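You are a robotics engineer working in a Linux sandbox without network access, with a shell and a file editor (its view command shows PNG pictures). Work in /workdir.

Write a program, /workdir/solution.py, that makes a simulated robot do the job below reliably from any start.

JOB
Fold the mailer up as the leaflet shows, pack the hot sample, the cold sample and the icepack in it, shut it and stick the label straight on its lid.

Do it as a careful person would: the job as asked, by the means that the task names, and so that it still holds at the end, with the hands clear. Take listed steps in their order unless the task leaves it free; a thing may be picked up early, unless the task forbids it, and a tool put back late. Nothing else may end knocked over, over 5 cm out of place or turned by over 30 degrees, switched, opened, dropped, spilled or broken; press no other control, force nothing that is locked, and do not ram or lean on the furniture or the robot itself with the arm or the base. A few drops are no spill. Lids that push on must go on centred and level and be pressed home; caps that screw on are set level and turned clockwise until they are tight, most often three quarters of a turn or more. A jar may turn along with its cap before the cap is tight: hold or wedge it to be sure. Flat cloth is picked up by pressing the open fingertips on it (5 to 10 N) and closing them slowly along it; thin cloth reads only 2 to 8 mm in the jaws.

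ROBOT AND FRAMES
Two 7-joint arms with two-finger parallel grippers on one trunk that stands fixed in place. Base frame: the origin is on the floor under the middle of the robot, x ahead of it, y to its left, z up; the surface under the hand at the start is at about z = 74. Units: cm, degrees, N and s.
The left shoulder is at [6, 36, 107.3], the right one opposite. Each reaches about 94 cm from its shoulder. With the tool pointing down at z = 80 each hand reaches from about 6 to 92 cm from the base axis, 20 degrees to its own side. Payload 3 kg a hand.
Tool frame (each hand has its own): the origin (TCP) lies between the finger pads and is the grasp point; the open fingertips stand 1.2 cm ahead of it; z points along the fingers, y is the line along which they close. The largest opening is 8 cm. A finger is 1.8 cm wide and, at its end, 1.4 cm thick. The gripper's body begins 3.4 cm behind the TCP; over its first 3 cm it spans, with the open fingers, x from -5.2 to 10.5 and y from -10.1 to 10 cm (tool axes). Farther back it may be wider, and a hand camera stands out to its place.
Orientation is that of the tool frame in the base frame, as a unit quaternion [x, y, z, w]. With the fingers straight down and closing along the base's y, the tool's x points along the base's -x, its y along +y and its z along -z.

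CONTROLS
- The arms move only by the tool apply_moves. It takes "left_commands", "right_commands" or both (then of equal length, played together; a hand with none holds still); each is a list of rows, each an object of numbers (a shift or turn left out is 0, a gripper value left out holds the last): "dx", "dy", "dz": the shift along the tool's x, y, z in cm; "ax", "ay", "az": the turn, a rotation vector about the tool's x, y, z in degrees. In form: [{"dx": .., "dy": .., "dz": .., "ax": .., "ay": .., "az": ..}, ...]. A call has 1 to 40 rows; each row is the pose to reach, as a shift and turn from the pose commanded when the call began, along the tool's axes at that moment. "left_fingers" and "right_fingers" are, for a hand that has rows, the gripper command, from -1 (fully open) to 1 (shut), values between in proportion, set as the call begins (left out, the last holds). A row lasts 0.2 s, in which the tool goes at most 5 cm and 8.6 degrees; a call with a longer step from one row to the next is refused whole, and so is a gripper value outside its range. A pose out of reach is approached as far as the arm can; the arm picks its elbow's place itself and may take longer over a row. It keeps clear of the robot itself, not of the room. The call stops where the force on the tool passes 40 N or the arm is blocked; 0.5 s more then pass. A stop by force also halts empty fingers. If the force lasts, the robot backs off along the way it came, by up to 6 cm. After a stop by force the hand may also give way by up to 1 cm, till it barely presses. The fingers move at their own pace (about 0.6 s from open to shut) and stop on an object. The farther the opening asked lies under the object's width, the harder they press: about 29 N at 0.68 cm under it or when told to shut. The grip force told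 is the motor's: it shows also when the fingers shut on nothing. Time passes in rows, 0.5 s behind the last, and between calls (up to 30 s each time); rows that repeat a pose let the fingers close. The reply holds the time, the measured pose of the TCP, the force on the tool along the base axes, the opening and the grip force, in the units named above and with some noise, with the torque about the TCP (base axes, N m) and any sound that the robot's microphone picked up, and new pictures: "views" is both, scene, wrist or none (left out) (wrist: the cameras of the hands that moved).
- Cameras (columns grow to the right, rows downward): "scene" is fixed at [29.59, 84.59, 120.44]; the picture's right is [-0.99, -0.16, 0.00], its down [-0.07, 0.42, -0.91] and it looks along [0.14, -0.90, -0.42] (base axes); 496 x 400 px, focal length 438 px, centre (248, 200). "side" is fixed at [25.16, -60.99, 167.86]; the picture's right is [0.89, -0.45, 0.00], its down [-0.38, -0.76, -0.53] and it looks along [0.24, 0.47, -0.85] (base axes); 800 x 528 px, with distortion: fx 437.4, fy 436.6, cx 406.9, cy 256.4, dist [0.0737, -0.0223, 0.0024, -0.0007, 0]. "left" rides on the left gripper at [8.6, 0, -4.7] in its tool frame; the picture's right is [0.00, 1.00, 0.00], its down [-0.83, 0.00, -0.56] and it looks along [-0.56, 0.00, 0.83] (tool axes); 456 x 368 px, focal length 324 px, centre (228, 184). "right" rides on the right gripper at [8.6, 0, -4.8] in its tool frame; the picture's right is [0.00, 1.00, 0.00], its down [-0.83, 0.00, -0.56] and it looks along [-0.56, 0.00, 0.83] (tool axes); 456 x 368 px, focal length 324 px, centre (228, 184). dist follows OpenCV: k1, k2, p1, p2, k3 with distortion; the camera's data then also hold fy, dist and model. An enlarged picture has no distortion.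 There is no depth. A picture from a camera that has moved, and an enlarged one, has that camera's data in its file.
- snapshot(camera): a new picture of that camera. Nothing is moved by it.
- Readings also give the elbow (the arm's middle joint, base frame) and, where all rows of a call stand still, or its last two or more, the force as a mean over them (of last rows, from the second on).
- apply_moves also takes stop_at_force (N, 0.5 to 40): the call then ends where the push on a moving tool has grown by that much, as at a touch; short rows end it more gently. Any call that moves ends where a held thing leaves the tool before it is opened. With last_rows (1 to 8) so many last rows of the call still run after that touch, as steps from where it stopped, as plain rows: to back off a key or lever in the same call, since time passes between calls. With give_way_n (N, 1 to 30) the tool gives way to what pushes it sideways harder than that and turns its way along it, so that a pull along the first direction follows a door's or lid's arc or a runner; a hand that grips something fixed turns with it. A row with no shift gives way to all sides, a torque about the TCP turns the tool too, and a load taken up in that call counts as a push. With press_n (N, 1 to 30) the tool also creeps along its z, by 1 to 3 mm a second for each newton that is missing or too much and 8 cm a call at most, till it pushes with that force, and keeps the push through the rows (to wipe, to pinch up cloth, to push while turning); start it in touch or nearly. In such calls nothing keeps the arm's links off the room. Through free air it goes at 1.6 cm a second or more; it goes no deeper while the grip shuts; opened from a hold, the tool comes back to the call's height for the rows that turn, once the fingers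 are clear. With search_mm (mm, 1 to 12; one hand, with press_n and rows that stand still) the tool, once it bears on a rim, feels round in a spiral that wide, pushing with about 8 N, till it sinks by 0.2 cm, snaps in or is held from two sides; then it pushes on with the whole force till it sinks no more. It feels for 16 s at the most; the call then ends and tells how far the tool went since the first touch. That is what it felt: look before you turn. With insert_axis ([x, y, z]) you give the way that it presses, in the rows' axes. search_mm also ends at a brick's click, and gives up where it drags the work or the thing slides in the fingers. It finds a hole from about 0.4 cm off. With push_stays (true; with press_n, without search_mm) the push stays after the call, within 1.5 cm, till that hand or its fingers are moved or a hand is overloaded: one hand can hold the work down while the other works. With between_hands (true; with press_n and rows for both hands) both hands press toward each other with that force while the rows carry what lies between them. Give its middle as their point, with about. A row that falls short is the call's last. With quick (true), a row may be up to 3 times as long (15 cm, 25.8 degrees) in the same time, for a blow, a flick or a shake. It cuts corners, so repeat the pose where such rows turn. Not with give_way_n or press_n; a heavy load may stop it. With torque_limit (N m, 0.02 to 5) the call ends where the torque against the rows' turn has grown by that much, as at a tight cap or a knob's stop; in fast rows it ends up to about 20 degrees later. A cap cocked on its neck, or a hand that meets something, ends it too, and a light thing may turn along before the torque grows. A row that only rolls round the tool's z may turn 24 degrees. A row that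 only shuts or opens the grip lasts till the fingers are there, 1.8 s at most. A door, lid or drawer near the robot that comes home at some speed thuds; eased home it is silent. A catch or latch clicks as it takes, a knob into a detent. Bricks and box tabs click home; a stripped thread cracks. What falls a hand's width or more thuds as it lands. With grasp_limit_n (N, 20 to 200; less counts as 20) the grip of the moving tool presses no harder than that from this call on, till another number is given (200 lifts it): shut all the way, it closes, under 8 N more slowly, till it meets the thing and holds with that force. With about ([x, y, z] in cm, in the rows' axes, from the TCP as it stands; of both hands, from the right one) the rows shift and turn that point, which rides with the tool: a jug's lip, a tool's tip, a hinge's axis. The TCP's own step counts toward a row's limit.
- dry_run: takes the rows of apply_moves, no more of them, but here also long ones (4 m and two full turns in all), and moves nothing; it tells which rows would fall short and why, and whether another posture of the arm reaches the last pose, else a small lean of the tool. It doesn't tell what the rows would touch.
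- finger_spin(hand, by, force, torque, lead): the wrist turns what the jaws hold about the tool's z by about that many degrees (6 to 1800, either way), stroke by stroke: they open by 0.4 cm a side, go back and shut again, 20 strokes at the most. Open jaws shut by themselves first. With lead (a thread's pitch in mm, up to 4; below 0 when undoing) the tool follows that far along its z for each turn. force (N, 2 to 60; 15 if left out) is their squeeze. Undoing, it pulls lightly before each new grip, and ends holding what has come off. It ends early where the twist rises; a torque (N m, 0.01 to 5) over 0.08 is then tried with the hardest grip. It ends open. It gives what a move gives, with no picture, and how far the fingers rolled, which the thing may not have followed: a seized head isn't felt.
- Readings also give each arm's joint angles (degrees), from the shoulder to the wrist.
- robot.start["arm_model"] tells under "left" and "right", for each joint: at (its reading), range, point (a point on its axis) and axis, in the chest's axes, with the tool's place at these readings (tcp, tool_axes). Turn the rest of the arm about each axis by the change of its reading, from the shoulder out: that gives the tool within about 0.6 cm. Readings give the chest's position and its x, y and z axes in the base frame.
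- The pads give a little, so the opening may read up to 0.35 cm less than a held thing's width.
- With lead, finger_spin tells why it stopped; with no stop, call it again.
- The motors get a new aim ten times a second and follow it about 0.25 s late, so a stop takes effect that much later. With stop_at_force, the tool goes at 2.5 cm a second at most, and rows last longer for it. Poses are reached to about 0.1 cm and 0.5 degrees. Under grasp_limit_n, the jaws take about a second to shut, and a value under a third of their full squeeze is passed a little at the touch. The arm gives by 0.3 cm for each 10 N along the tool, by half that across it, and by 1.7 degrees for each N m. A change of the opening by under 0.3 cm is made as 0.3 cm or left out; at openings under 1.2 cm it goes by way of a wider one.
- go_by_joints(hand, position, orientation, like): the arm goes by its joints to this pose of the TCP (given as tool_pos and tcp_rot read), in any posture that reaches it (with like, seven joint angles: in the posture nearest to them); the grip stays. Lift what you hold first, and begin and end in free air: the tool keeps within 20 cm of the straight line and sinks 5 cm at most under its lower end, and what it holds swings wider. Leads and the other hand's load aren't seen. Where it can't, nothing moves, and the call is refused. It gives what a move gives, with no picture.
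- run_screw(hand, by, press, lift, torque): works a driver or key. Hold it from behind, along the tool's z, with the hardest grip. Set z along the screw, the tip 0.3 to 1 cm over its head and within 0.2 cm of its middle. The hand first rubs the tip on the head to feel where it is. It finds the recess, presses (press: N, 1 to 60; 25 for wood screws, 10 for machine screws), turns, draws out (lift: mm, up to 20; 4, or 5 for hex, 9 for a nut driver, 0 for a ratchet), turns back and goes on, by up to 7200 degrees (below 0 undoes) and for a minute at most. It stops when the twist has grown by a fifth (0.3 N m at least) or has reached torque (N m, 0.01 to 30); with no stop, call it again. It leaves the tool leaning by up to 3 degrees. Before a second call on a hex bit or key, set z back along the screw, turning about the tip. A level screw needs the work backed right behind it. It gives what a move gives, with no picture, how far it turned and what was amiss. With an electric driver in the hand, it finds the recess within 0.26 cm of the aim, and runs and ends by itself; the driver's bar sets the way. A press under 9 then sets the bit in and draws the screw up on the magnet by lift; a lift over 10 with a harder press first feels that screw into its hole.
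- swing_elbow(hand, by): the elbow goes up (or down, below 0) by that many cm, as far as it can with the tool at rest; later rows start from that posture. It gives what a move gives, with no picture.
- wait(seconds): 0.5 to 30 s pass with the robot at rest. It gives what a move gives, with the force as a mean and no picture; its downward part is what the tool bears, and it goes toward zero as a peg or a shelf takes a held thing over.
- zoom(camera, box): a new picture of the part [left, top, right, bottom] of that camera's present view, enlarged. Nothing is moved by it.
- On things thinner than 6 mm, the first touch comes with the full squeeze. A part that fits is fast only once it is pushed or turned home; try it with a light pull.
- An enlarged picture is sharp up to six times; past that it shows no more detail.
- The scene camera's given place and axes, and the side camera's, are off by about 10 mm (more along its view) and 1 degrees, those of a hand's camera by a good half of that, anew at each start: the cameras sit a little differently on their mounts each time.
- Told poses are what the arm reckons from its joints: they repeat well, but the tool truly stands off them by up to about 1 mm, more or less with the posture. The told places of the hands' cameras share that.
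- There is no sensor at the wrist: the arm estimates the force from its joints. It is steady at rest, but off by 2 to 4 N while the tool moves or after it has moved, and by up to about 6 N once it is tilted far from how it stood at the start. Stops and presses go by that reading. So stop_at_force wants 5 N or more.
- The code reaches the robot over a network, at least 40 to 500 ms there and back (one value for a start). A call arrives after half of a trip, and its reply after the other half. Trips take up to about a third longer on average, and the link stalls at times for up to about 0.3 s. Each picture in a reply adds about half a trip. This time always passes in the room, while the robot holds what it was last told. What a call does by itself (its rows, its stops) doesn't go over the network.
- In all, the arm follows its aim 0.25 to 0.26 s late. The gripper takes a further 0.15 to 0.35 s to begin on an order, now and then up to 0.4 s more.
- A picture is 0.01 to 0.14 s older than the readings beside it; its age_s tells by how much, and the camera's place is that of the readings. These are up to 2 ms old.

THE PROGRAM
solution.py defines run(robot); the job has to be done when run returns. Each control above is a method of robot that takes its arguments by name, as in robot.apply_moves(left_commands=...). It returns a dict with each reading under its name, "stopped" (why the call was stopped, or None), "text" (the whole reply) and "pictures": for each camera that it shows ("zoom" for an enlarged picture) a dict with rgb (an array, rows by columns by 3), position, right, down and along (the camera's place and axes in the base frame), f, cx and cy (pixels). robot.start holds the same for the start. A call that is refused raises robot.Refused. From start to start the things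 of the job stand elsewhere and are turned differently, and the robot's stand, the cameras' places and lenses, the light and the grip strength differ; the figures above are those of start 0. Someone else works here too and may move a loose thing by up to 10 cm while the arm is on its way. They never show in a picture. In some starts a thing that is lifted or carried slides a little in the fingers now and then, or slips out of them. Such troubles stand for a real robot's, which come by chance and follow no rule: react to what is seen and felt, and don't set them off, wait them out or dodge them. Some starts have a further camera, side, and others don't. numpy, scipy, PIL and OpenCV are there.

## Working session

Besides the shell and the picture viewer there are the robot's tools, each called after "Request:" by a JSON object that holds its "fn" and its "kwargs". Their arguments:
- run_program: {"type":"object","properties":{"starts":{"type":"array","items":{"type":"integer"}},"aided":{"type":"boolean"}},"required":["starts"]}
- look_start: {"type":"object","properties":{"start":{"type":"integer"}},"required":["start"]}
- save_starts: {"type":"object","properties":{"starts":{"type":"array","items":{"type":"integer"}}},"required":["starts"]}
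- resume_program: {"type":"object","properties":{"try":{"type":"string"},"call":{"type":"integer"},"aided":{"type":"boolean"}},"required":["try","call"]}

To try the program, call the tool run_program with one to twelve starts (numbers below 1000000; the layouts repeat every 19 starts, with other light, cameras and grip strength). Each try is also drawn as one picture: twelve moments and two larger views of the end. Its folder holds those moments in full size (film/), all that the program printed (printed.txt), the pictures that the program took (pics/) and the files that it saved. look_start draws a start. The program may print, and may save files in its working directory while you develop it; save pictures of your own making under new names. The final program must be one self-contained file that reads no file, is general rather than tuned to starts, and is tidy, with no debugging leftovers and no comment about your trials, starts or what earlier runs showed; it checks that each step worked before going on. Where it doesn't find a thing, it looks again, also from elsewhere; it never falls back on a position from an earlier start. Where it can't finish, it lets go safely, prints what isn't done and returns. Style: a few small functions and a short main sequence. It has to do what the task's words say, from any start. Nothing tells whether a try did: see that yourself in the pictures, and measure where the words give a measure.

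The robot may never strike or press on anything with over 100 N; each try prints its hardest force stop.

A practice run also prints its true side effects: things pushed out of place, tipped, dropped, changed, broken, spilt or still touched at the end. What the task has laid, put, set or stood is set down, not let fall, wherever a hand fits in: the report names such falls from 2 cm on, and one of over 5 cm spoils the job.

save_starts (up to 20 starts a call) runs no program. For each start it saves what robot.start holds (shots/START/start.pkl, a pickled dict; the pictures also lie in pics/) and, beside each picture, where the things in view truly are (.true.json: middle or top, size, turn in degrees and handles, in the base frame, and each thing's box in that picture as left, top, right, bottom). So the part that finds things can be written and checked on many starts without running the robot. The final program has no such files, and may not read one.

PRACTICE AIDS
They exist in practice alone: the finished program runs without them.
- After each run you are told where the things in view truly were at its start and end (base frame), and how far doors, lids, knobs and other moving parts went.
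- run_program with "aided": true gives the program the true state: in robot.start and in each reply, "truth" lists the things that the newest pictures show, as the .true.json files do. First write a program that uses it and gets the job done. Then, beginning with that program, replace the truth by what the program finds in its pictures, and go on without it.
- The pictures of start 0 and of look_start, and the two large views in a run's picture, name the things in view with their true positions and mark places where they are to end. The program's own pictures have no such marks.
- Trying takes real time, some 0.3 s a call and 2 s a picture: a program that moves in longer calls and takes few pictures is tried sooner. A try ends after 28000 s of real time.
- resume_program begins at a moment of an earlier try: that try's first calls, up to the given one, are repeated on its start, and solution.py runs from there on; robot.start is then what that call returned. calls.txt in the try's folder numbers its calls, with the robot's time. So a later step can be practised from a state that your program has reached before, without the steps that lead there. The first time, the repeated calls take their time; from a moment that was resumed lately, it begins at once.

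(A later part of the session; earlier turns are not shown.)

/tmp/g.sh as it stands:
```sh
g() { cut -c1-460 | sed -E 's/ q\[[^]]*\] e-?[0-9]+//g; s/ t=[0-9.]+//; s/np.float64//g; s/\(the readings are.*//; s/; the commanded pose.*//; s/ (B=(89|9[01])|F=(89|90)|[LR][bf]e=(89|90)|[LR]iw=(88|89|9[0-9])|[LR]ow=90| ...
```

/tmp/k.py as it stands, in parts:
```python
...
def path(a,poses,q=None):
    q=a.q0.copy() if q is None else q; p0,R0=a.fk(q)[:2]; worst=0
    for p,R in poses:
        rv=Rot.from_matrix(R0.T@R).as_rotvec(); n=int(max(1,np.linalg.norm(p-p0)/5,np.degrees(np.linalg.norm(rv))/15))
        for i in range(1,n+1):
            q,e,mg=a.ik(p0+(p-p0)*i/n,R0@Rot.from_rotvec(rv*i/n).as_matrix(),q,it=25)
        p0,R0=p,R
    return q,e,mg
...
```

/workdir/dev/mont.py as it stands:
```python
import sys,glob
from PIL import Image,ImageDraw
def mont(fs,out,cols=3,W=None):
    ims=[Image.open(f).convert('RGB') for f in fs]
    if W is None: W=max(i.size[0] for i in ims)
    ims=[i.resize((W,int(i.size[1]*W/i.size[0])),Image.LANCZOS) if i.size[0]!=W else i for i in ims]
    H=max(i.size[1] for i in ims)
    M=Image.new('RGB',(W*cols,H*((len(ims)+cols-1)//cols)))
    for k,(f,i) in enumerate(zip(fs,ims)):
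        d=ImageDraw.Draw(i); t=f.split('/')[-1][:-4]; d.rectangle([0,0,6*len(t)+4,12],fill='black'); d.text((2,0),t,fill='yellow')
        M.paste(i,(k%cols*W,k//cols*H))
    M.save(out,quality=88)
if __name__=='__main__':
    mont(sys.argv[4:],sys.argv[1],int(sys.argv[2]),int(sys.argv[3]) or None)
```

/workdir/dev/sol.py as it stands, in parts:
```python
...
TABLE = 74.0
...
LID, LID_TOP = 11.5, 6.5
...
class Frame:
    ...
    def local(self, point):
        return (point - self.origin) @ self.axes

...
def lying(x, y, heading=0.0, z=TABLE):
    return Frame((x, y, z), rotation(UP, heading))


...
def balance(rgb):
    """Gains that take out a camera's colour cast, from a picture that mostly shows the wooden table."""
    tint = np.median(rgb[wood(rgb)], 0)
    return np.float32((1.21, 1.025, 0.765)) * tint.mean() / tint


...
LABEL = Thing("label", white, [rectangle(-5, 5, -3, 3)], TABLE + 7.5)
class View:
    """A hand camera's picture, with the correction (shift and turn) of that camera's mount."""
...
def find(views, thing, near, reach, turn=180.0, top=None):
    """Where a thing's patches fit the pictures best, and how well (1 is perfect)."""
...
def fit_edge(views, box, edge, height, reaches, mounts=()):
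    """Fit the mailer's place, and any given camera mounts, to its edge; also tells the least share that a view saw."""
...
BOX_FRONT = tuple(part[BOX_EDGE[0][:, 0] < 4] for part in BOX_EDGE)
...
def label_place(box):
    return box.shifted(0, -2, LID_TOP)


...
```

Request:
{"fn": "run_program", "kwargs": {"starts": [41,44,1], "aided": true}}

```text
start 41: the program ran to its end; ended at 558 s after 298 calls; force stops 1, the hardest at 40 N; side effects: none; picture: runs/114_start41/film.png
truly, at the start (base frame, cm): mailer middle [50.0, 1.9, 74.1], turned -124.0 degrees; hot sample middle [54.6, 34.7, 75.2], turned 76.0 degrees; mailer inside top [50.3, 1.7, 74.3], turned -124.0 degrees; cold sample middle [47.2, 36.1, 75.2], turned 79.0 degrees; icepack middle [39.9, 37.5, 75.2], turned 82.0 degrees; label middle [58.4, -32.2, 81.5], turned -110.0 degrees; sample tray middle [47.2, 36.1, 74.4], turned 79.0 degrees; mailer right lid wing middle [58.6, -17.7, 74.1], turned to 0.0 degrees (shut 90.0, open 0.0); mailer lid middle [64.9, -8.0, 74.1], turned to -0.0 degrees (shut 90.0, open 0.0); label feeder middle [61.5, -33.3, 77.7], turned -110.0 degrees; mailer right back ear middle [50.4, -13.5, 74.1], turned to 0.0 degrees (shut 90.0, open 0.0); mailer tuck flap middle [72.0, -12.7, 74.1], turned to -0.0 degrees (shut 90.0, open 0.0); mailer back wall middle [57.5, -3.1, 74.1], turned to -0.0 degrees (shut 90.0, open 0.0); mailer left front ear middle [49.5, 17.4, 74.1], turned to -0.0 degrees (shut 90.0, open 0.0); mailer left inner wall middle [61.3, 18.9, 74.1], turned to 0.0 degrees (shut 90.0, open 0.0); mailer right outer wall middle [42.5, -9.3, 74.1], turned to -0.0 degrees (shut 90.0, open 0.0)
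truly, at the end (base frame, cm): mailer middle [46.3, 0.6, 74.1], turned -91.0 degrees; label middle [46.5, -1.3, 80.4], turned -90.0 degrees; mailer left wall top middle [46.4, 10.6, 80.5], turned to 82.1 degrees (shut 90.0, open 0.0); mailer right wall top middle [46.2, -9.5, 80.5], turned to 82.2 degrees (shut 90.0, open 0.0); mailer left outer wall middle [46.4, 10.9, 77.3], turned to 89.6 degrees (shut 90.0, open 0.0); mailer left lid wing middle [46.5, 9.3, 77.9], turned to 101.3 degrees (shut 90.0, open 0.0); mailer left inner wall middle [46.4, 10.2, 77.4], turned to 97.2 degrees (shut 90.0, open 0.0); mailer right outer wall middle [46.2, -9.8, 77.3], turned to 89.6 degrees (shut 90.0, open 0.0); mailer right lid wing middle [46.3, -8.1, 77.9], turned to 103.2 degrees (shut 90.0, open 0.0); mailer right inner wall middle [46.2, -9.1, 77.4], turned to 97.1 degrees (shut 90.0, open 0.0); mailer lid middle [46.4, 0.6, 80.2], turned to 91.5 degrees (shut 90.0, open 0.0); sample tray middle [47.3, 36.1, 74.4], turned 79.0 degrees; label feeder middle [61.5, -33.3, 77.7], turned -110.0 degrees; mailer front wall middle [40.4, 0.6, 77.3], turned to 89.3 degrees (shut 90.0, open 0.0); mailer tuck flap middle [40.7, 0.6, 77.2], turned to 88.1 degrees (shut 90.0, open 0.0); mailer back wall middle [52.1, 0.5, 77.3], turned to 90.8 degrees (shut 90.0, open 0.0)
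truly, parts that move: mailer right lid wing turns from 90 (shut) to 0 (open) degrees: 0 at the start, -1.4 to 172 on the way, 103.2 at the end; mailer lid turns from 90 (shut) to 0 (open) degrees: -0 at the start, -39.8 to 91.5 on the way, 91.5 at the end; mailer right back ear turns from 90 (shut) to 0 (open) degrees: 0 at the start, 0 to 155.9 on the way, 89.5 at the end; mailer tuck flap turns from 90 (shut) to 0 (open) degrees: -0 at the start, -0 to 118.4 on the way, 88.1 at the end; mailer back wall turns from 90 (shut) to 0 (open) degrees: -0 at the start, -0 to 138.2 on the way, 90.8 at the end; mailer left front ear turns from 90 (shut) to 0 (open) degrees: -0 at the start, -0 to 168 on the way, 89.5 at the end; mailer left inner wall turns from 90 (shut) to 0 (open) degrees: 0 at the start, 0 to 109.5 on the way, 97.2 at the end; mailer right outer wall turns from 90 (shut) to 0 (open) degrees: -0 at the start, -1.2 to 90.4 on the way, 89.6 at the end
missed pack the cold sample the fingers did not get down beside the cold sample

start 44: the program ran to its end; ended at 512 s after 287 calls; force stops 0; side effects: none; picture: runs/114_start44/film.png
truly, at the start (base frame, cm): mailer middle [49.0, -3.7, 74.1], turned -80.0 degrees; hot sample middle [56.5, 39.3, 75.2], turned 95.0 degrees; mailer inside top [49.4, -3.6, 74.3], turned -80.0 degrees; cold sample middle [49.1, 38.2, 75.2], turned 98.0 degrees; icepack middle [41.7, 37.1, 75.2], turned 101.0 degrees; label middle [63.1, -39.0, 81.5], turned -88.0 degrees; mailer right outer wall middle [51.3, -17.0, 74.1], turned to -0.0 degrees (shut 90.0, open 0.0); mailer right wall top middle [51.9, -20.5, 74.1], turned to 0.0 degrees (shut 90.0, open 0.0); mailer right back ear middle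 [59.9, -14.6, 74.1], turned to 0.0 degrees (shut 90.0, open 0.0); mailer right inner wall middle [52.5, -23.8, 74.1], turned to 0.0 degrees (shut 90.0, open 0.0); mailer right front ear middle [42.3, -17.7, 74.1], turned to -0.0 degrees (shut 90.0, open 0.0); mailer back wall middle [57.9, -2.2, 74.1], turned to -0.0 degrees (shut 90.0, open 0.0); mailer front wall middle [40.1, -5.3, 74.1], turned to 0.0 degrees (shut 90.0, open 0.0); sample tray middle [49.1, 38.2, 74.4], turned 98.0 degrees; mailer right lid wing middle [68.7, -12.0, 74.1], turned to 0.0 degrees (shut 90.0, open 0.0); mailer lid middle [66.7, -0.7, 74.1], turned to -0.0 degrees (shut 90.0, open 0.0)
truly, at the end (base frame, cm): label middle [47.1, -1.5, 80.4], turned -92.0 degrees; mailer right wall top middle [46.9, -9.6, 80.5], turned to 83.6 degrees (shut 90.0, open 0.0); mailer left wall top middle [47.5, 10.4, 80.5], turned to 84.4 degrees (shut 90.0, open 0.0); mailer right outer wall middle [46.9, -10.0, 77.3], turned to 89.6 degrees (shut 90.0, open 0.0); mailer left outer wall middle [47.5, 10.7, 77.3], turned to 89.6 degrees (shut 90.0, open 0.0); mailer right lid wing middle [47.0, -8.3, 77.9], turned to 103.1 degrees (shut 90.0, open 0.0); mailer right inner wall middle [46.9, -9.2, 77.4], turned to 95.7 degrees (shut 90.0, open 0.0); mailer left lid wing middle [47.5, 9.1, 77.9], turned to 101.3 degrees (shut 90.0, open 0.0); mailer left inner wall middle [47.4, 10.0, 77.4], turned to 95.0 degrees (shut 90.0, open 0.0); mailer lid middle [47.2, 0.4, 80.2], turned to 91.4 degrees (shut 90.0, open 0.0); sample tray middle [49.1, 38.2, 74.4], turned 98.0 degrees; mailer front wall middle [41.2, 0.6, 77.3], turned to 89.3 degrees (shut 90.0, open 0.0); mailer tuck flap middle [41.5, 0.6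, 77.2], turned to 88.2 degrees (shut 90.0, open 0.0); mailer back wall middle [53.0, 0.2, 77.3], turned to 90.9 degrees (shut 90.0, open 0.0); label feeder middle [66.4, -38.8, 77.7], turned -88.0 degrees
truly, parts that move: mailer right outer wall turns from 90 (shut) to 0 (open) degrees: -0 at the start, -0.7 to 90.4 on the way, 89.6 at the end; mailer right wall top turns from 90 (shut) to 0 (open) degrees: 0 at the start, 0 to 99.5 on the way, 83.6 at the end; mailer right back ear turns from 90 (shut) to 0 (open) degrees: 0 at the start, 0 to 155.5 on the way, 89.5 at the end; mailer right inner wall turns from 90 (shut) to 0 (open) degrees: 0 at the start, 0 to 109 on the way, 95.7 at the end; mailer right front ear turns from 90 (shut) to 0 (open) degrees: -0 at the start, -0 to 158.8 on the way, 89.5 at the end; mailer back wall turns from 90 (shut) to 0 (open) degrees: -0 at the start, -0 to 138.1 on the way, 90.9 at the end; mailer front wall turns from 90 (shut) to 0 (open) degrees: 0 at the start, 0 to 92.3 on the way, 89.3 at the end; mailer right lid wing turns from 90 (shut) to 0 (open) degrees: 0 at the start, -0.7 to 172 on the way, 103.1 at the end

start 1: the program ran to its end; ended at 528 s after 305 calls; force stops 0; side effects: none; picture: runs/114_start1/film.png
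truly, at the start (base frame, cm): mailer middle [55.2, 0.8, 74.1], turned -144.0 degrees; hot sample middle [47.3, 24.8, 75.2], turned -53.0 degrees; mailer inside top [55.5, 0.5, 74.3], turned -144.0 degrees; cold sample middle [53.1, 29.5, 75.2], turned -50.0 degrees; icepack middle [58.8, 34.3, 75.2], turned -47.0 degrees; label middle [56.6, -38.3, 81.5], turned -110.0 degrees; mailer tuck flap middle [70.7, -20.7, 74.1], turned to -0.0 degrees (shut 90.0, open 0.0); mailer lid middle [65.7, -13.7, 74.1], turned to -0.0 degrees (shut 90.0, open 0.0); mailer right lid wing middle [56.4, -20.5, 74.1], turned to 0.0 degrees (shut 90.0, open 0.0); label feeder middle [59.8, -39.4, 77.7], turned -110.0 degrees; mailer back wall middle [60.5, -6.5, 74.1], turned to -0.0 degrees (shut 90.0, open 0.0); mailer left lid wing middle [75.1, -7.1, 74.1], turned to 0.0 degrees (shut 90.0, open 0.0); mailer right back ear middle [50.2, -13.8, 74.1], turned to 0.0 degrees (shut 90.0, open 0.0); sample tray middle [53.1, 29.5, 74.4], turned -50.0 degrees; mailer left back ear middle [70.7, 1.0, 74.1], turned to 0.0 degrees (shut 90.0, open 0.0); mailer left front ear middle [60.2, 15.4, 74.1], turned to -0.0 degrees (shut 90.0, open 0.0)
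truly, at the end (base frame, cm): label middle [46.0, -4.4, 80.4], turned -92.0 degrees; mailer left wall top middle [46.3, 7.5, 80.5], turned to 80.7 degrees (shut 90.0, open 0.0); mailer right wall top middle [45.8, -12.6, 80.5], turned to 81.0 degrees (shut 90.0, open 0.0); mailer left outer wall middle [46.3, 7.8, 77.3], turned to 89.6 degrees (shut 90.0, open 0.0); mailer left lid wing middle [46.4, 6.2, 77.9], turned to 100.8 degrees (shut 90.0, open 0.0); mailer left inner wall middle [46.3, 7.1, 77.5], turned to 98.5 degrees (shut 90.0, open 0.0); mailer right outer wall middle [45.8, -12.9, 77.3], turned to 89.6 degrees (shut 90.0, open 0.0); mailer right inner wall middle [45.8, -12.2, 77.5], turned to 98.3 degrees (shut 90.0, open 0.0); mailer right lid wing middle [45.9, -11.2, 77.9], turned to 103.2 degrees (shut 90.0, open 0.0); sample tray middle [52.4, 30.6, 74.4], turned -55.0 degrees; mailer lid middle [46.1, -2.6, 80.2], turned to 91.5 degrees (shut 90.0, open 0.0); label feeder middle [59.8, -39.4, 77.7], turned -110.0 degrees; mailer front wall middle [40.1, -2.4, 77.3], turned to 89.3 degrees (shut 90.0, open 0.0); mailer tuck flap middle [40.4, -2.4, 77.2], turned to 88.1 degrees (shut 90.0, open 0.0); mailer back wall middle [51.9, -2.7, 77.3], turned to 90.8 degrees (shut 90.0, open 0.0)
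truly, parts that move: mailer tuck flap turns from 90 (shut) to 0 (open) degrees: -0 at the start, -0 to 118.7 on the way, 88.1 at the end; mailer lid turns from 90 (shut) to 0 (open) degrees: -0 at the start, -39.7 to 91.5 on the way, 91.5 at the end; mailer right lid wing turns from 90 (shut) to 0 (open) degrees: 0 at the start, -1.5 to 172 on the way, 103.2 at the end; mailer back wall turns from 90 (shut) to 0 (open) degrees: -0 at the start, -0 to 138 on the way, 90.8 at the end; mailer left lid wing turns from 90 (shut) to 0 (open) degrees: 0 at the start, -1.4 to 172 on the way, 100.8 at the end; mailer right back ear turns from 90 (shut) to 0 (open) degrees: 0 at the start, 0 to 162.6 on the way, 89.5 at the end; mailer left back ear turns from 90 (shut) to 0 (open) degrees: 0 at the start, -0.6 to 160 on the way, 89.5 at the end; mailer left front ear turns from 90 (shut) to 0 (open) degrees: -0 at the start, -0 to 170 on the way, 89.5 at the end
```

```bash
cd /workdir; . /tmp/g.sh; sed -n "/STEP 13 /,/STEP 16 /p" runs/114_start44/log.txt | g 200; ls runs/114_start44/pics | grep png | tail -32 | tr '\n' ' '; grep -B3 -A12 "MISSED" runs/114_start41/log.txt | g 200; grep '!!' runs/114_start41/log.txt | grep -v click | g 250
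```

```text
STEP 13 shut the lid call=243 box[-0.1  0.   0.1] 0.3 Lwing=101 Rwing=103 hot[-0.3 -5.3  1.1]/-178/0 col[-0.5 -0.5  1.1]/178/0 ice[-0.8  5.1  1.1]/-178/0 ((33.5), (46.6), (0.5))
246 search:570 L F[1, 1, 2] o6.96/0 R* F[-1, 0, -1] o8.0/0 Lwing=101 lid=91 box[-0.1  0.   0.1] 0.3 LAB[63.1, -39.0, 81.5]/-88.0/0 
   find label [  63.1   -39.06 -177.  ] 0.9 err[-0.   -0.06  1.  ]
  248 peel_label:1167 L F[0, 0, 2] o6.96/0 R* F[0, 0, 0] o4.39/0 Lwing=101 lid=91 tuck=88  LAB[63.1, -39.0, 81.5]/-88.0/0 
   find label [ 63.1  -39.06   3.  ] 0.94 err[-0.   -0.06  1.  ]
  250 peel_label:1172 L F[-1, 1, 2] o6.96/0 R* F[2, 0, 1] o4.39/0 Lwing=101 lid=91 tuck=88  LAB[63.1, -39.0, 81.5]/-88.0/0 
  251 peel_label:1173 L F[0, 0, 2] o6.96/0 R* F[1, 0, -2] o4.39/0 Lwing=101 lid=91 tuck=88  LAB[63.1, -39.0, 82.1]/-88.0/0 
  252 peel_label:1175 L F[0, 0, 2] o6.96/0 R* F[1, 1, -1] o2.79/0 Lwing=101 lid=91 tuck=88  LAB[63.3, -39.0, 82.4]/-88.0/0 
  253 peel_label:1175 L F[0, 0, 2] o6.96/0 R* F[0, 1, -1] o1.3/0 Lwing=101 lid=91 tuck=88  LAB[63.4, -39.0, 82.6]/-88.0/0 
  254 peel_label:1175 L F[0, 0, 2] o6.96/0 R* F[-1, 0, 1] o0.03/41 Lwing=101 lid=91 tuck=88  LAB[63.6, -39.0, 82.8]/-87.0/0 
  255 peel_label:1176 L F[1, 1, 1] o6.96/0 R* F[1, 0, -2] o0.03/41 Lwing=101 lid=91 tuck=88  LAB[64.7, -38.9, 85.7]/-87.0/55 
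  256 peel_label:1177 L F[1, 0, 2] o6.96/0 R* F[0, -1, -3] o0.03/41 Lwing=101 lid=91 tuck=88  LAB[66.4, -38.8, 89.4]/-87.0/54 
  258 peel_label:1180 L F[1, 0, 2] o6.96/0 R* F[-2, -1, 0] o0.03/41 Lwing=101 lid=91 tuck=88  LAB[67.3, -38.1, 95.1]/-57.0/72 
STEP 14 peel off the label call=258  Lwing=101 lid=91 tuck=88 ((33.5), (46.6), (0.5))
  261 stick_label:1193 L F[0, 1, 2] o6.96/0 R* F[0, 0, 0] o0.03/41 Lwing=101 lid=91 Rwing=103 tuck=88 box[-0.1  0.   0.1] 0.3 LAB[50.5, -13.9, 93.3]/-161.0/90 
   fit [46.56  0.5  -1.29] 1.0 err[ 0.06  0.   -0.29]
  263 stick_label:1202 L F[0, 0, 1] o6.96/0 R* F[0, 0, 0] o0.03/41 Lwing=101 lid=91 Rwing=103 tuck=88  LAB[48.4, -1.4, 85.5]/-91.0/53 
  264 stick_label:1204 L F[0, 0, 3] o6.96/0 R* F[0, 0, 0] o0.03/41 Lwing=101 lid=91 tuck=88  LAB[46.9, -1.4, 81.8]/-91.0/7 
  265 stick_label:1205 L F[0, -1, 2] o6.96/0 R* F[-1, 0, 0] o4.22/0 Lwing=101 lid=91 tuck=88  LAB[46.8, -1.4, 81.3]/-92.0/2 
  266 stick_label:1206 L F[2, 0, 1] o6.96/0 R* F[-2, -1, 8] o4.2/0 Lwing=101 lid=92 tuck=88  LAB[47.1, -1.4, 81.4]/-91.0/2 
  267 stick_label:1208 L F[1, 0, 2] o6.96/0 R* F[1, 0, 8] o5.51/1 Lwing=101 lid=91 tuck=88  LAB[46.9, -1.5, 80.4]/-91.0/2 
  268 stick_label:1208 L F[2, -1, 3] o6.96/0 R* F[3, 0, 7] o6.83/1 Lwing=101 lid=91 tuck=88  LAB[47.1, -1.5, 80.4]/-91.0/2 
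  269 stick_label:1208 L F[1, -1, 2] o6.96/0 R* F[2, -1, 8] o8.0/0 Lwing=101 lid=91 tuck=88  LAB[47.1, -1.5, 80.4]/-92.0/2 
  270 stick_label:1209 L F[0, 0, 1] o6.96/0 R* F[1, 0, -1] o8.0/0 Lwing=101 lid=91 Rwing=103 tuck=88  LAB[47.0, -1.5, 80.4]/-92.0/2 
STEP 15 stick the label on call=270  Lwing=101 lid=91 Rwing=103 tuck=88 lab[ 0.5 -2.   6.4]/-91/2 ((33.5), (46.6), (0.5))
273 regroup:230 L F[1, 0, 2] o6.96/0 R* F[1, -1, -1] o8.0/0 Lwing=101 lid=91 Rwing=103 tuck=88  LAB[47.0, -1.5, 80.4]/-92.0/2 
  274 press_label:1221 L F[1, 1, 3] o6.96/0 R* F[0, -1, -2] o0.0/31 Lwing=101 lid=91 Rwing=103 tuck=88  LAB[47.0, -1.5, 80.4]/-92.0/2 
  275 press_label:1222 L F[1, 1, 3] o6.96/0 R* F[2, 0, -3] o0.0/32 Lwing=101 lid=91 Rwing=103 tuck=88  LAB[47.1, -1.5, 80.4]/-92.0/2 
  276 press_label:1221 L F[0, 1, 2] o6.96/0 R* F[1, 0, 0] o0.0/32 Lwing=101 lid=91 Rwing=103 tuck=88  LAB[47.1, -1.5, 80.4]/-92.0/2 
  277 press_label:1222 L F[0, 2, 3] o6.96/0 R* F[1, 2, -2] o0.0/32 Lwing=101 lid=91 Rwing=103 tuck=88  LAB[47.1, -1.5, 80.4]/-92.0/2 
  278 press_label:1221 L F[1, 0, 2] o6.96/0 R* F[0, -1, 0] o0.0/32 Lwing=101 lid=91 Rwing=103 tuck=88  LAB[47.1, -1.5, 80.4]/-92.0/2 
  279 press_label:1222 L F[1, 0, 2] o6.96/0 R* F[0, 1, 0] o0.0/32 Lwing=101 lid=91 Rwing=103 tuck=88  LAB[47.1, -1.5, 80.4]/-92.0/2 
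  280 press_label:1223 L F[2, 0, 1] o6.96/0 R* F[0, 1, 0] o8.0/0 Lwing=101 lid=91 Rwing=103 tuck=88  LAB[47.1, -1.5, 80.4]/-92.0/2 
   fit [47.21  0.45 -1.49] 1.0 err[ 0.71 -0.05 -0.49]
   find label [47.09 -1.39 -2.49] 0.91 err[-0.01  0.11 -0.49]
STEP 16 press the label on call=285  Lwing=101 lid=91 Rwing=103 tuck=88 lab[-0.1 -1.9  6.4]/-91/2 ((33.5), (47.2), (0.4))
282_right.png 283_right.png 284_right.png 285_right.png 286_right.png 287_right.png 288_right.png 289_right.png 290_right.png 291_right.png 292_right.png 293_scene.png 294_side.png 295_right.png 296_left.png 297_right.png 298_right.png 299_right.png 300_right.png 301_right.png 302_right.png 303_right.png 304_right.png 306_scene.png 307_side.png 316_left.png 317_right.png 318_left.png 319_right.png 320_left.png 321_scene.png 322_side.png    find cold sample [47.28 36.44 79.  ] 0.86 err[0.08 0.34 0.  ]
163 pick_up:937 L* F[0, 0, 1] o6.2/0 R F[1, 1, 0] o8.01/0 tuck=61 box[-0.1 -0.2  0.1] -0.6  
164 feel:225 L* F[1, 0, 0] o6.2/0 R F[1, 0, 0] o8.01/0 tuck=61 box[-0.1 -0.2  0.1] -0.6  !!["stopped in row 5 (left hand): the force on the tool changed by as much as was asked
MISSED pack the cold sample the fingers did not get down beside the cold sample
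  165 withdraw:245 L* F[1, 1, 0] o7.7/0 R F[1, 0, 0] o8.01/0 tuck=61 box[-0.1 -0.2  0.1] -0.6  
  166 withdraw:245 L F[0, 1, 0] o7.7/0 R* F[1, 0, -1] o8.01/0 tuck=61 box[-0.1 -0.2  0.1] -0.6  
  167 pack:975 L F[0, 0, 1] o7.7/0 R* F[-1, 0, 1] o8.01/0 tuck=61 box[-0.1 -0.2  0.1] -0.6  
168 newly_filled:967 L* F[0, 2, 0] o8.01/0 R F[0, 0, 0] o8.01/0 lid=-19 tuck=61 box[-0.1 -0.2  0.1] -0.6  
   filled False [-6.5, -6.0, -5.5, -5.0, -4.5, -4.0, -3.5, -3.0]
170 search:570 L* F[0, -1, 1] o8.01/0 R F[0, 1, 0] o8.01/0 lid=-19 tuck=61 box[-0.1 -0.2  0.1] -0.6  
   find cold sample [53.33 35.22 88.  ] 0.92 err[-0.17  0.12  2.  ]
172 pick_up:933 L* F[0, 0, 1] o6.2/0 R F[1, 1, 1] o8.01/0 tuck=61 box[-0.1 -0.2  0.1] -0.6  
   find cold sample [53.44 35.43 86.  ] 0.84 err[-0.06  0.33 -0.  ]
174 pick_up:937 L* F[0, 0, 0] o6.2/0 R F[0, 1, 0] o8.01/0 tuck=61 box[-0.1 -0.2  0.1] -0.6  
175 feel:225 L* F[1, 1, 0] o6.2/0 R F[1, 1, 0] o8.01/0 tuck=61 box[-0.1 -0.2  0.1] -0.6  
176 pick_up:940 L* F[1, 0, 0] o6.2/0 R F[1, 0, 0] o8.01/0 tuck=61 box[-0.1 -0.2  0.1] -0.6  
16 shove:593 L* F[0, 0, 0] o0.0/21 R* F[1, 1, 1] o0.0/23  box[-6.8 -3.1  0.2] 32.4  !!['stopped in row 20 (left hand): the force on the tool passed its limit at 40 N 
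77 squeeze_flap_in:833 L* F[0, 2, 1] o3.63/3 R F[-2, 2, 1] o0.29/29 F=86 Liw=39 Lwt=99 Rbe=80 Rfe=82 box[-0.1  0.  -0. ] 0.0 tilt88  !!['stopped in row 2 (left hand): the held thing left the tool
79 squeeze_flap_in:833 L* F[2, 3, 1] o2.71/3 R F[-2, 1, 1] o0.29/29 F=86 Liw=52 Lwt=99 Rbe=80 Rfe=82 box[-0.2  0.  -0. ] 1.0 tilt88  !!['stopped in row 2 (left hand): the held thing left the tool
164 feel:225 L* F[1, 0, 0] o6.2/0 R F[1, 0, 0] o8.01/0 tuck=61 box[-0.1 -0.2  0.1] -0.6  !!["stopped in row 5 (left hand): the force on the tool changed by as much as was asked
```

```bash
cd /workdir; cat > /tmp/t1.py <<'E'
import sys, json; sys.path.insert(0,'/workdir/dev')
from sol import *
from PIL import Image
def load(p):
    d=json.load(open(p+'.json')); d['rgb']=np.array(Image.open(p+'.png').convert('RGB')); return d
print(json.load(open('runs/113_start44/pics/256_right.json')))
g=balance(np.asarray(load('runs/113_start44/pics/003_right')['rgb'],np.float32))
for n in ('256_right','258_right'):
    v=View(load('runs/113_start44/pics/'+n),g,np.zeros(6))
    f,q=find([v],LABEL,lying(63,-39,0),5,20); print(n,f.origin,f.heading,q)
E
python3 /tmp/t1.py; ls runs/114_start44/pics | grep png | tail -45 | head -16 | tr '\n' ' '
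```

```text
{'position': [49.87, -41.05, 117.4], 'right': [0.0038, 1.0, 0.0007], 'down': [0.9955, -0.0038, 0.0947], 'along': [0.0947, 0.0003, -0.9955], 'f': 324.3, 'cx': 228.0, 'cy': 184.0, 'age_s': 0.116}
256_right [ 62.53352385 -39.83965707  81.5       ] 3.0000000000000004 0.90491194
258_right [ 62.16034293 -38.23031435  81.5       ] 2.0 0.95822006
222_scene.png 223_side.png 225_left.png 226_right.png 254_scene.png 255_side.png 259_scene.png 260_side.png 276_left.png 277_left.png 278_scene.png 279_side.png 281_right.png 282_right.png 283_right.png 284_right.png 
```

```bash
cd /workdir; python3 dev/mont.py /tmp/m.jpg 4 456 runs/113_start44/pics/267_right.png runs/114_start44/pics/291_right.png runs/113_start44/pics/270_left.png runs/114_start44/pics/296_left.png runs/114_start44/pics/{295,297,298,299}_right.png
```

```text
(no output)
```

View /tmp/m.jpg

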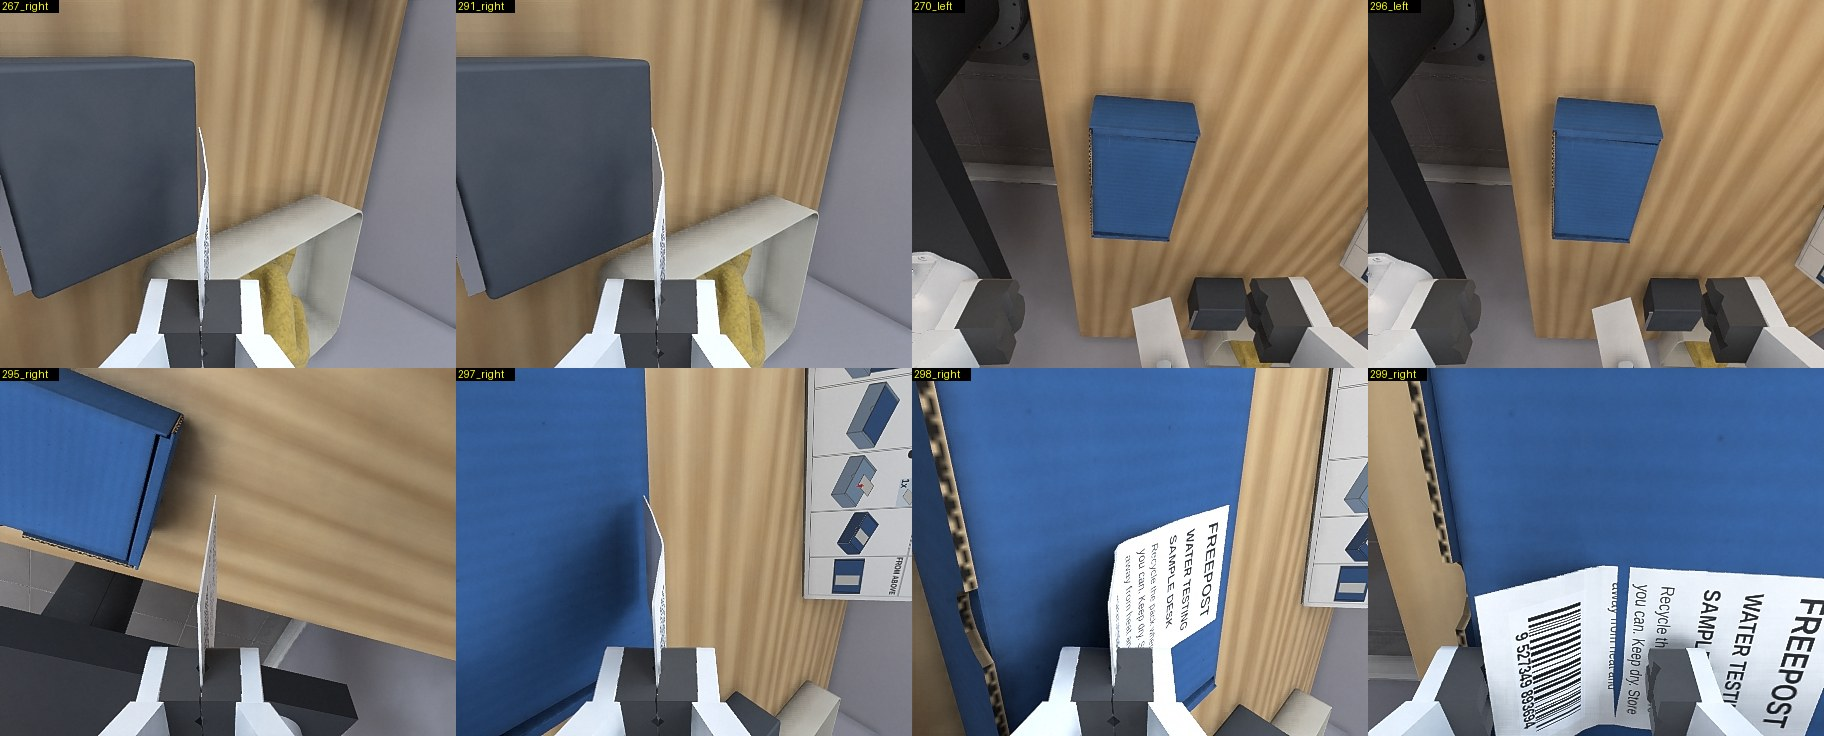

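```bash
cd /workdir; . /tmp/g.sh; sed -n "/STEP 13 /,\$p" runs/097_start1/log.txt | g 200 | sed -E 's/L F\[[^]]*\] o[0-9.\/]+ //; s/ [LR]wing=[0-9]+//g; s/ tuck=88//'; for d in runs/09[5-9]_* runs/10*_* runs/11*_*; do [ -f $d/log.txt ] && x=$(grep "STEP 16" $d/log.txt | grep -oE "lab\[[^]]*\]/[-0-9]*/[0-9]*") && echo -n "${d#runs/} $x; "; done
```

```text
STEP 13 peel off the label call=238  lid=91 ((33.5), (46.9), (-1.8))
  241 stick_label:1062 R* F[3, 0, 0] o0.04/21 lid=91  
   fit [46.9  -1.81 -0.78] 1.0 err[ 0.1  -0.01 -0.78]
  243 stick_label:1071 R* F[1, -1, 0] o0.04/21 lid=91  
  244 stick_label:1073 R* F[1, -2, 0] o0.04/20 lid=91  
  245 stick_label:1074 R* F[1, 2, 0] o4.14/0 lid=91  
  246 stick_label:1075 R* F[0, -4, 10] o4.1/0 lid=92  
  247 stick_label:1077 R* F[4, 0, 6] o5.59/1 lid=91  
  248 stick_label:1077 R* F[4, 3, 6] o6.8/1 lid=91  
  249 stick_label:1077 R* F[4, 1, 7] o8.02/0 lid=91  
  250 stick_label:1078 R* F[2, 0, 0] o8.02/0 lid=91  
STEP 14 stick the label on call=250  lid=91 lab[ 0.5 -1.3  6.4]/-85/2 ((33.5), (46.9), (-1.8))
253 regroup:217 R* F[2, 0, 0] o8.02/0 lid=91  
  254 press_label:1090 R* F[2, 1, 0] o0.0/16 lid=91  
  255 press_label:1091 R* F[2, 1, -1] o0.0/16 lid=91  
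  256 press_label:1090 R* F[2, 1, -1] o0.0/15 lid=91  
  257 press_label:1091 R* F[3, 0, -1] o0.0/16 lid=92  
  258 press_label:1090 R* F[1, 0, -1] o0.0/15 lid=92  
  259 press_label:1091 R* F[1, 0, -2] o0.0/15 lid=92  
  260 press_label:1092 R* F[2, 1, -1] o8.02/0 lid=92  
   fit [47.39 -1.8  -2.26] 0.77 err[ 0.59 -0.   -2.26]
   find label [47.48 -3.24  4.74] 0.91 err[ 0.08 -0.14  0.74]
FAILED press the label on Trouble('the label does not lie straight on the lid') 
STEP 15 press the label on call=264  lid=92 lab[ 0.1 -1.3  6.4]/-84/2 ((33.5), (47.4), (-1.8))
  267 withdraw:233 L* F[0, 0, 0] o8.02/0 R F[3, 0, 0] o8.02/0 lid=92  
  268 withdraw:233 R* F[2, 0, -1] o8.02/0 lid=92  
111_start19 lab[-0.1 -1.8  6.4]/-91/2; 111_start20 lab[-0.1 -2.   6.4]/-90/2; 111_start21 lab[ 0.6 -2.1  6.4]/-90/2; 111_start25 lab[ 0.1 -1.7  6.4]/-90/2; 111_start27 lab[-0.1 -2.   6.4]/-90/2; 111_start28 lab[ 0.4 -1.9  6.4]/-89/2; 111_start29 lab[ 0.  -2.1  6.4]/-91/2; 111_start30 lab[-0.1 -1.9  6.4]/-90/2; 111_start31 lab[-0.2 -1.9  6.4]/-90/2; 111_start35 lab[ 0.7 -2.1  6.4]/-90/2; 111_start37 lab[-0.1 -1.9  6.4]/-91/2; 114_start1 lab[-0.1 -1.8  6.4]/-90/5; 114_start41 lab[ 0.2 -1.9  6.4]/-90/2; 114_start44 lab[-0.1 -1.9  6.4]/-91/2; 
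```

```bash
cd /workdir; cat > /tmp/t2.py <<'E'
import sys, json, glob; sys.path.insert(0,'/workdir/dev')
from sol import *
from PIL import Image
def load(p):
    d=json.load(open(p+'.json')); d['rgb']=np.array(Image.open(p+'.png').convert('RGB')); return d
for d in sorted(glob.glob('runs/113_start*')):
    L=sorted(p[:-4] for p in glob.glob(d+'/pics/*_left.png')); R=sorted(p[:-4] for p in glob.glob(d+'/pics/*_right.png'))
    if len(R)<14: continue
    gl=balance(np.float32(load(L[2])['rgb'])); gr=balance(np.float32(load(R[2])['rgb']))
    out=[]
    for p,g in ((L[-1],gl),(R[-1],gr)):
        v=View(load(p),g,np.zeros(6))
        box,s=fit_edge([v],lying(46.5,0),BOX_FRONT,LID_TOP,(60,60,20,6,3))
        f,q=find([v],LABEL,label_place(box),5,30,TABLE+LID_TOP)
        out.append(f"{box.local(f.origin)[:2].round(2)} {f.heading-box.heading:.1f} q{q:.2f} s{s:.2f}")
    print(d,*out,sep=' | ')
E
python3 /tmp/t2.py
```

```text
runs/113_start38 | [ 0.37 -0.83] -5.0 q0.94 s0.73 | [ 0.54 -1.9 ] -0.0 q0.93 s0.83
runs/113_start39 | [-0.17 -1.7 ] -2.0 q0.94 s0.98 | [-0.23 -2.23] 1.0 q0.94 s0.86
runs/113_start42 | [ 0.39 -1.92] -2.0 q0.94 s1.00 | [ 0.56 -2.78] 5.0 q0.70 s0.76
runs/113_start43 | [ 0.08 -2.39] -4.0 q0.88 s1.00 | [-0.07 -2.14] 2.0 q0.94 s0.74
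runs/113_start44 | [-0.18 -1.3 ] 4.0 q0.93 s0.98 | [-0.07 -1.84] 8.0 q0.93 s1.00
runs/113_start45 | [ 0.63 -1.99] -3.0 q0.95 s1.00 | [ 0.77 -1.92] 4.0 q0.79 s0.73
runs/113_start51 | [ 0.   -1.84] -1.0 q0.98 s1.00 | [ 0.17 -1.47] 4.0 q0.74 s0.76
runs/113_start52 | [ 0.25 -2.53] -5.0 q0.89 s0.76 | [-0.1  -1.68] 2.0 q0.96 s0.71
runs/113_start53 | [ 0.07 -2.  ] -2.0 q0.94 s1.00 | [ 0.07 -2.07] 2.0 q0.93 s0.89
runs/113_start55 | [-0.08 -1.84] -3.0 q0.96 s1.00 | [-0.23 -2.01] 2.0 q0.96 s0.98
runs/113_start56 | [ 0.3 -1.7] -2.0 q0.94 s1.00 | [-0.28 -1.14] 3.0 q0.89 s0.76
```

```bash
cd /workdir; ls runs/097_start1/pics | grep png | tail -30 | tr '\n' ' '; echo; ls runs/114_start1/pics | grep png | tail -30 | tr '\n' ' '; . /tmp/g.sh; sed -n "/STEP 14 /,/STEP 15/p" runs/114_start1/log.txt | g 200 | sed -E 's/L F\[[^]]*\] o[0-9.\/]+ //; s/ [LR]wing=[0-9]+//g; s/ tuck=88//'; grep "STEP 16" runs/114_start1/log.txt | g
```

```text
246_left.png 246_right.png 247_left.png 247_right.png 249_left.png 249_right.png 250_left.png 250_right.png 251_left.png 251_right.png 252_left.png 252_right.png 255_left.png 256_left.png 257_scene.png 258_side.png 260_right.png 262_right.png 270_right.png 272_scene.png 273_side.png 275_left.png 284_scene.png 285_side.png 294_left.png 295_right.png 296_left.png 297_right.png 298_scene.png 299_side.png 
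305_right.png 306_right.png 307_right.png 308_right.png 309_right.png 310_right.png 311_right.png 312_right.png 313_right.png 314_scene.png 315_side.png 316_right.png 317_left.png 318_right.png 319_right.png 320_right.png 321_right.png 322_right.png 323_right.png 324_right.png 325_right.png 326_scene.png 327_side.png 336_left.png 337_right.png 338_left.png 339_right.png 340_left.png 341_scene.png 342_side.png STEP 14 peel off the label call=276  lid=91 ((33.5), (45.9), (-2.7))
  279 stick_label:1193 R* F[3, 0, -1] o0.04/21 lid=91  LAB[51.5, -16.0, 93.6]/-131.0/90 
   fit [45.85 -2.71 -0.54] 1.0 err[ 0.05 -0.01 -0.54]
  281 stick_label:1202 R* F[1, -1, 0] o0.04/21 lid=91 box[-0.   0.   0.1] 0.5 LAB[47.7, -4.6, 85.7]/-91.0/53 
  282 stick_label:1204 R* F[2, -1, 1] o0.04/21 lid=91 box[-0.   0.   0.1] 0.5 LAB[46.1, -4.6, 81.9]/-91.0/5 
  283 stick_label:1205 R* F[3, 1, 2] o4.18/0 lid=91 box[-0.1  0.   0.1] 0.5 LAB[46.1, -4.6, 81.5]/-91.0/5 
  284 stick_label:1206 R* F[-3, -2, 13] o4.03/0 lid=92 box[-0.   0.1  0.1] 0.5 LAB[46.3, -4.5, 81.7]/-91.0/5 
  285 stick_label:1208 R* F[2, -1, 11] o5.55/1 lid=91 box[0.2 0.1 0.1] 0.5 LAB[45.9, -4.5, 80.5]/-91.0/5 
  286 stick_label:1208 R* F[6, 2, 9] o6.8/1 lid=91 box[0.3 0.1 0.1] -0.5 LAB[46.0, -4.4, 80.5]/-91.0/5 
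  287 stick_label:1208 R* F[5, 2, 7] o8.02/0 lid=91 box[0.3 0.2 0.1] -0.5 LAB[46.0, -4.4, 80.5]/-92.0/5 
  288 stick_label:1209 R* F[0, 1, -1] o8.02/0 lid=91 box[0.3 0.1 0.1] -0.5 LAB[45.9, -4.4, 80.5]/-92.0/5 
STEP 15 stick the label on call=288 box[0.3 0.1 0.1] -0.5 lid=91 lab[ 0.1 -1.7  6.5]/-91/5 ((33.5), (45.8), (-2.7))
STEP 16 press the label on call=303  Lwing=101 lid=92 Rwing=103 tuck=88 lab[-0.1 -1.8  6.4]/-90/5 ((33.5), (46.2), (-2.6))
```

```bash
cd /workdir; python3 dev/mont.py /tmp/m.jpg 4 456 runs/097_start1/pics/{270_right,275_left,297_right}.png runs/114_start1/pics/{312_right,317_left,318_right,319_right,320_right,321_right,322_right,325_right,339_right}.png
```

```text
(no output)
```

View /tmp/m.jpg

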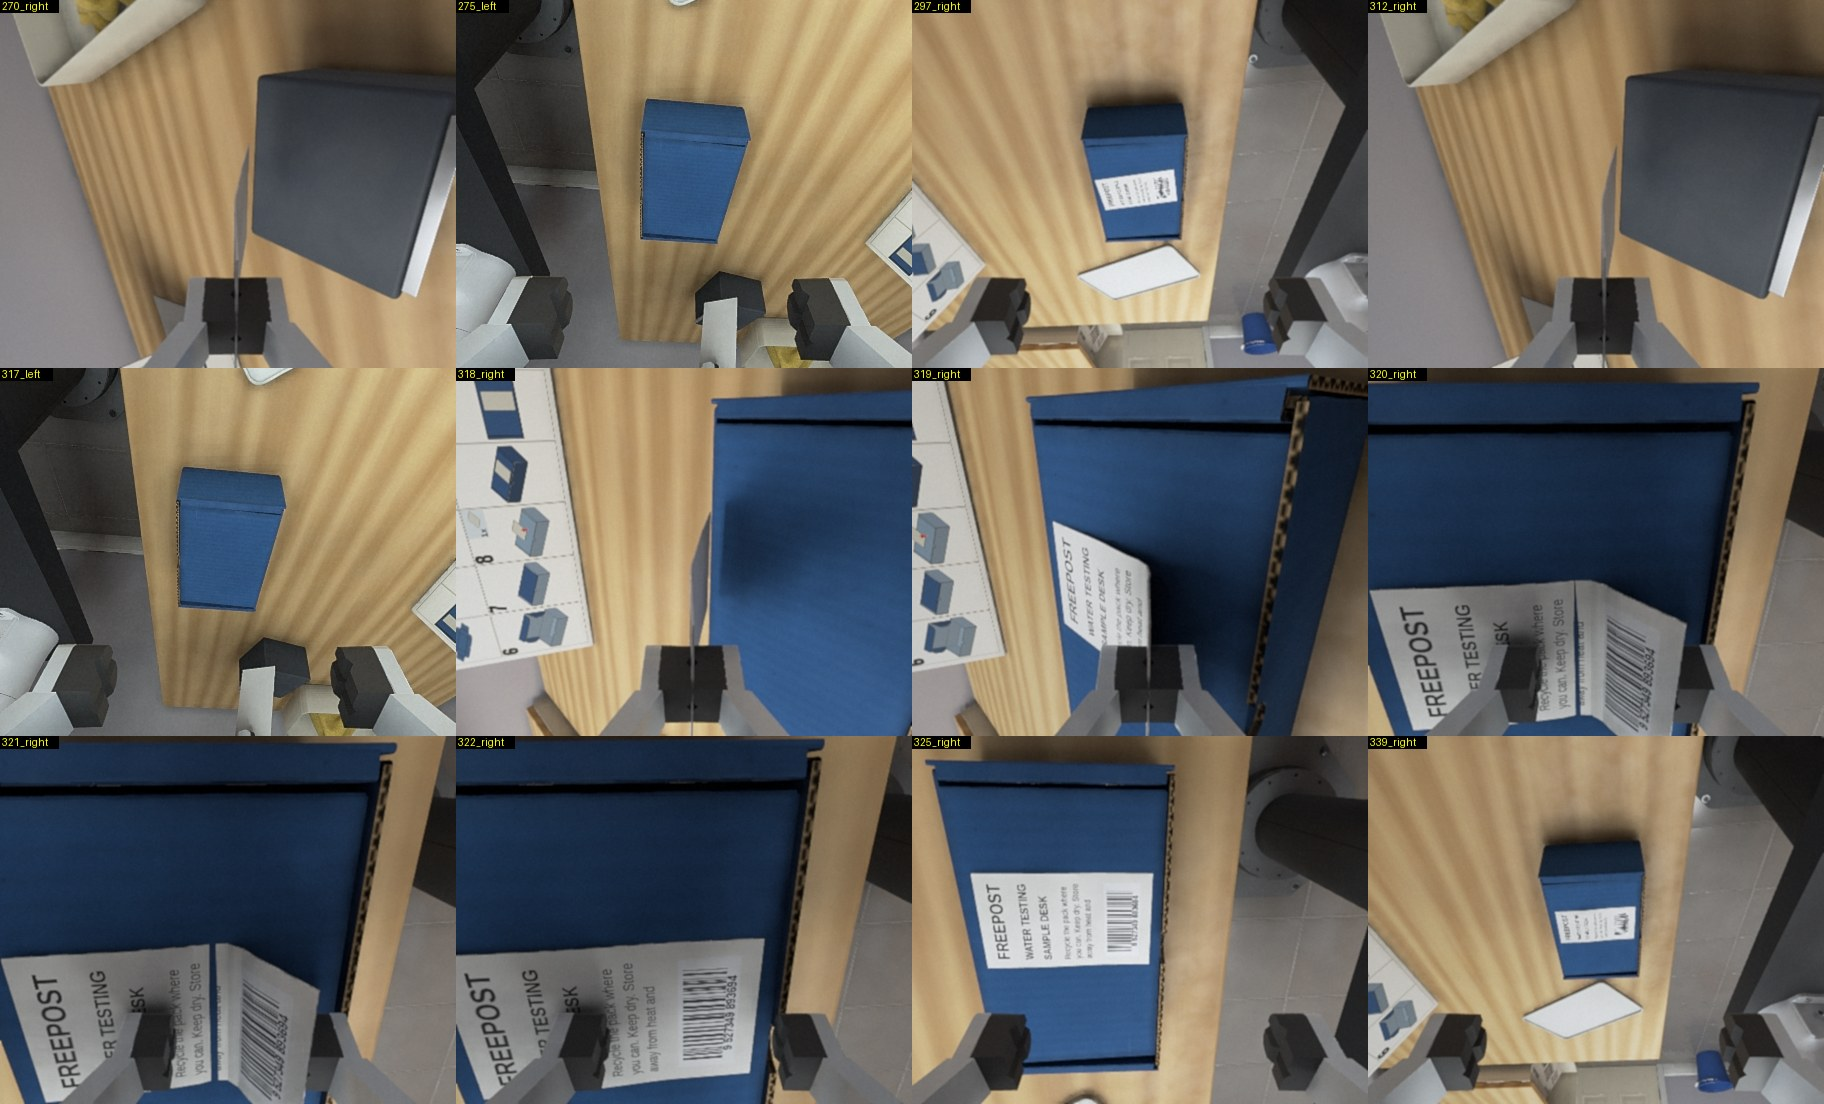

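```bash
cd /workdir; python3 - <<'E'
from PIL import Image
import json
ims=[('runs/097_start1/pics/275_left',(215,270,315,368)),('runs/114_start1/pics/317_left',(215,270,315,368)),('runs/113_start44/pics/270_left',(200,270,300,368)),('runs/114_start44/pics/296_left',(200,270,300,368))]
W=Image.new('RGB',(1600,392))
for i,(p,b) in enumerate(ims):
    W.paste(Image.open(p+'.png').crop(b).resize((400,392),Image.BICUBIC),(400*i,0)); print(json.load(open(p+'.json'))['position'])
W.save('/tmp/m.jpg')
E
```

```text
[43.46, 30.26, 108.28]
[43.27, 29.55, 108.24]
[43.42, 32.52, 108.24]
[43.24, 32.49, 108.3]
```

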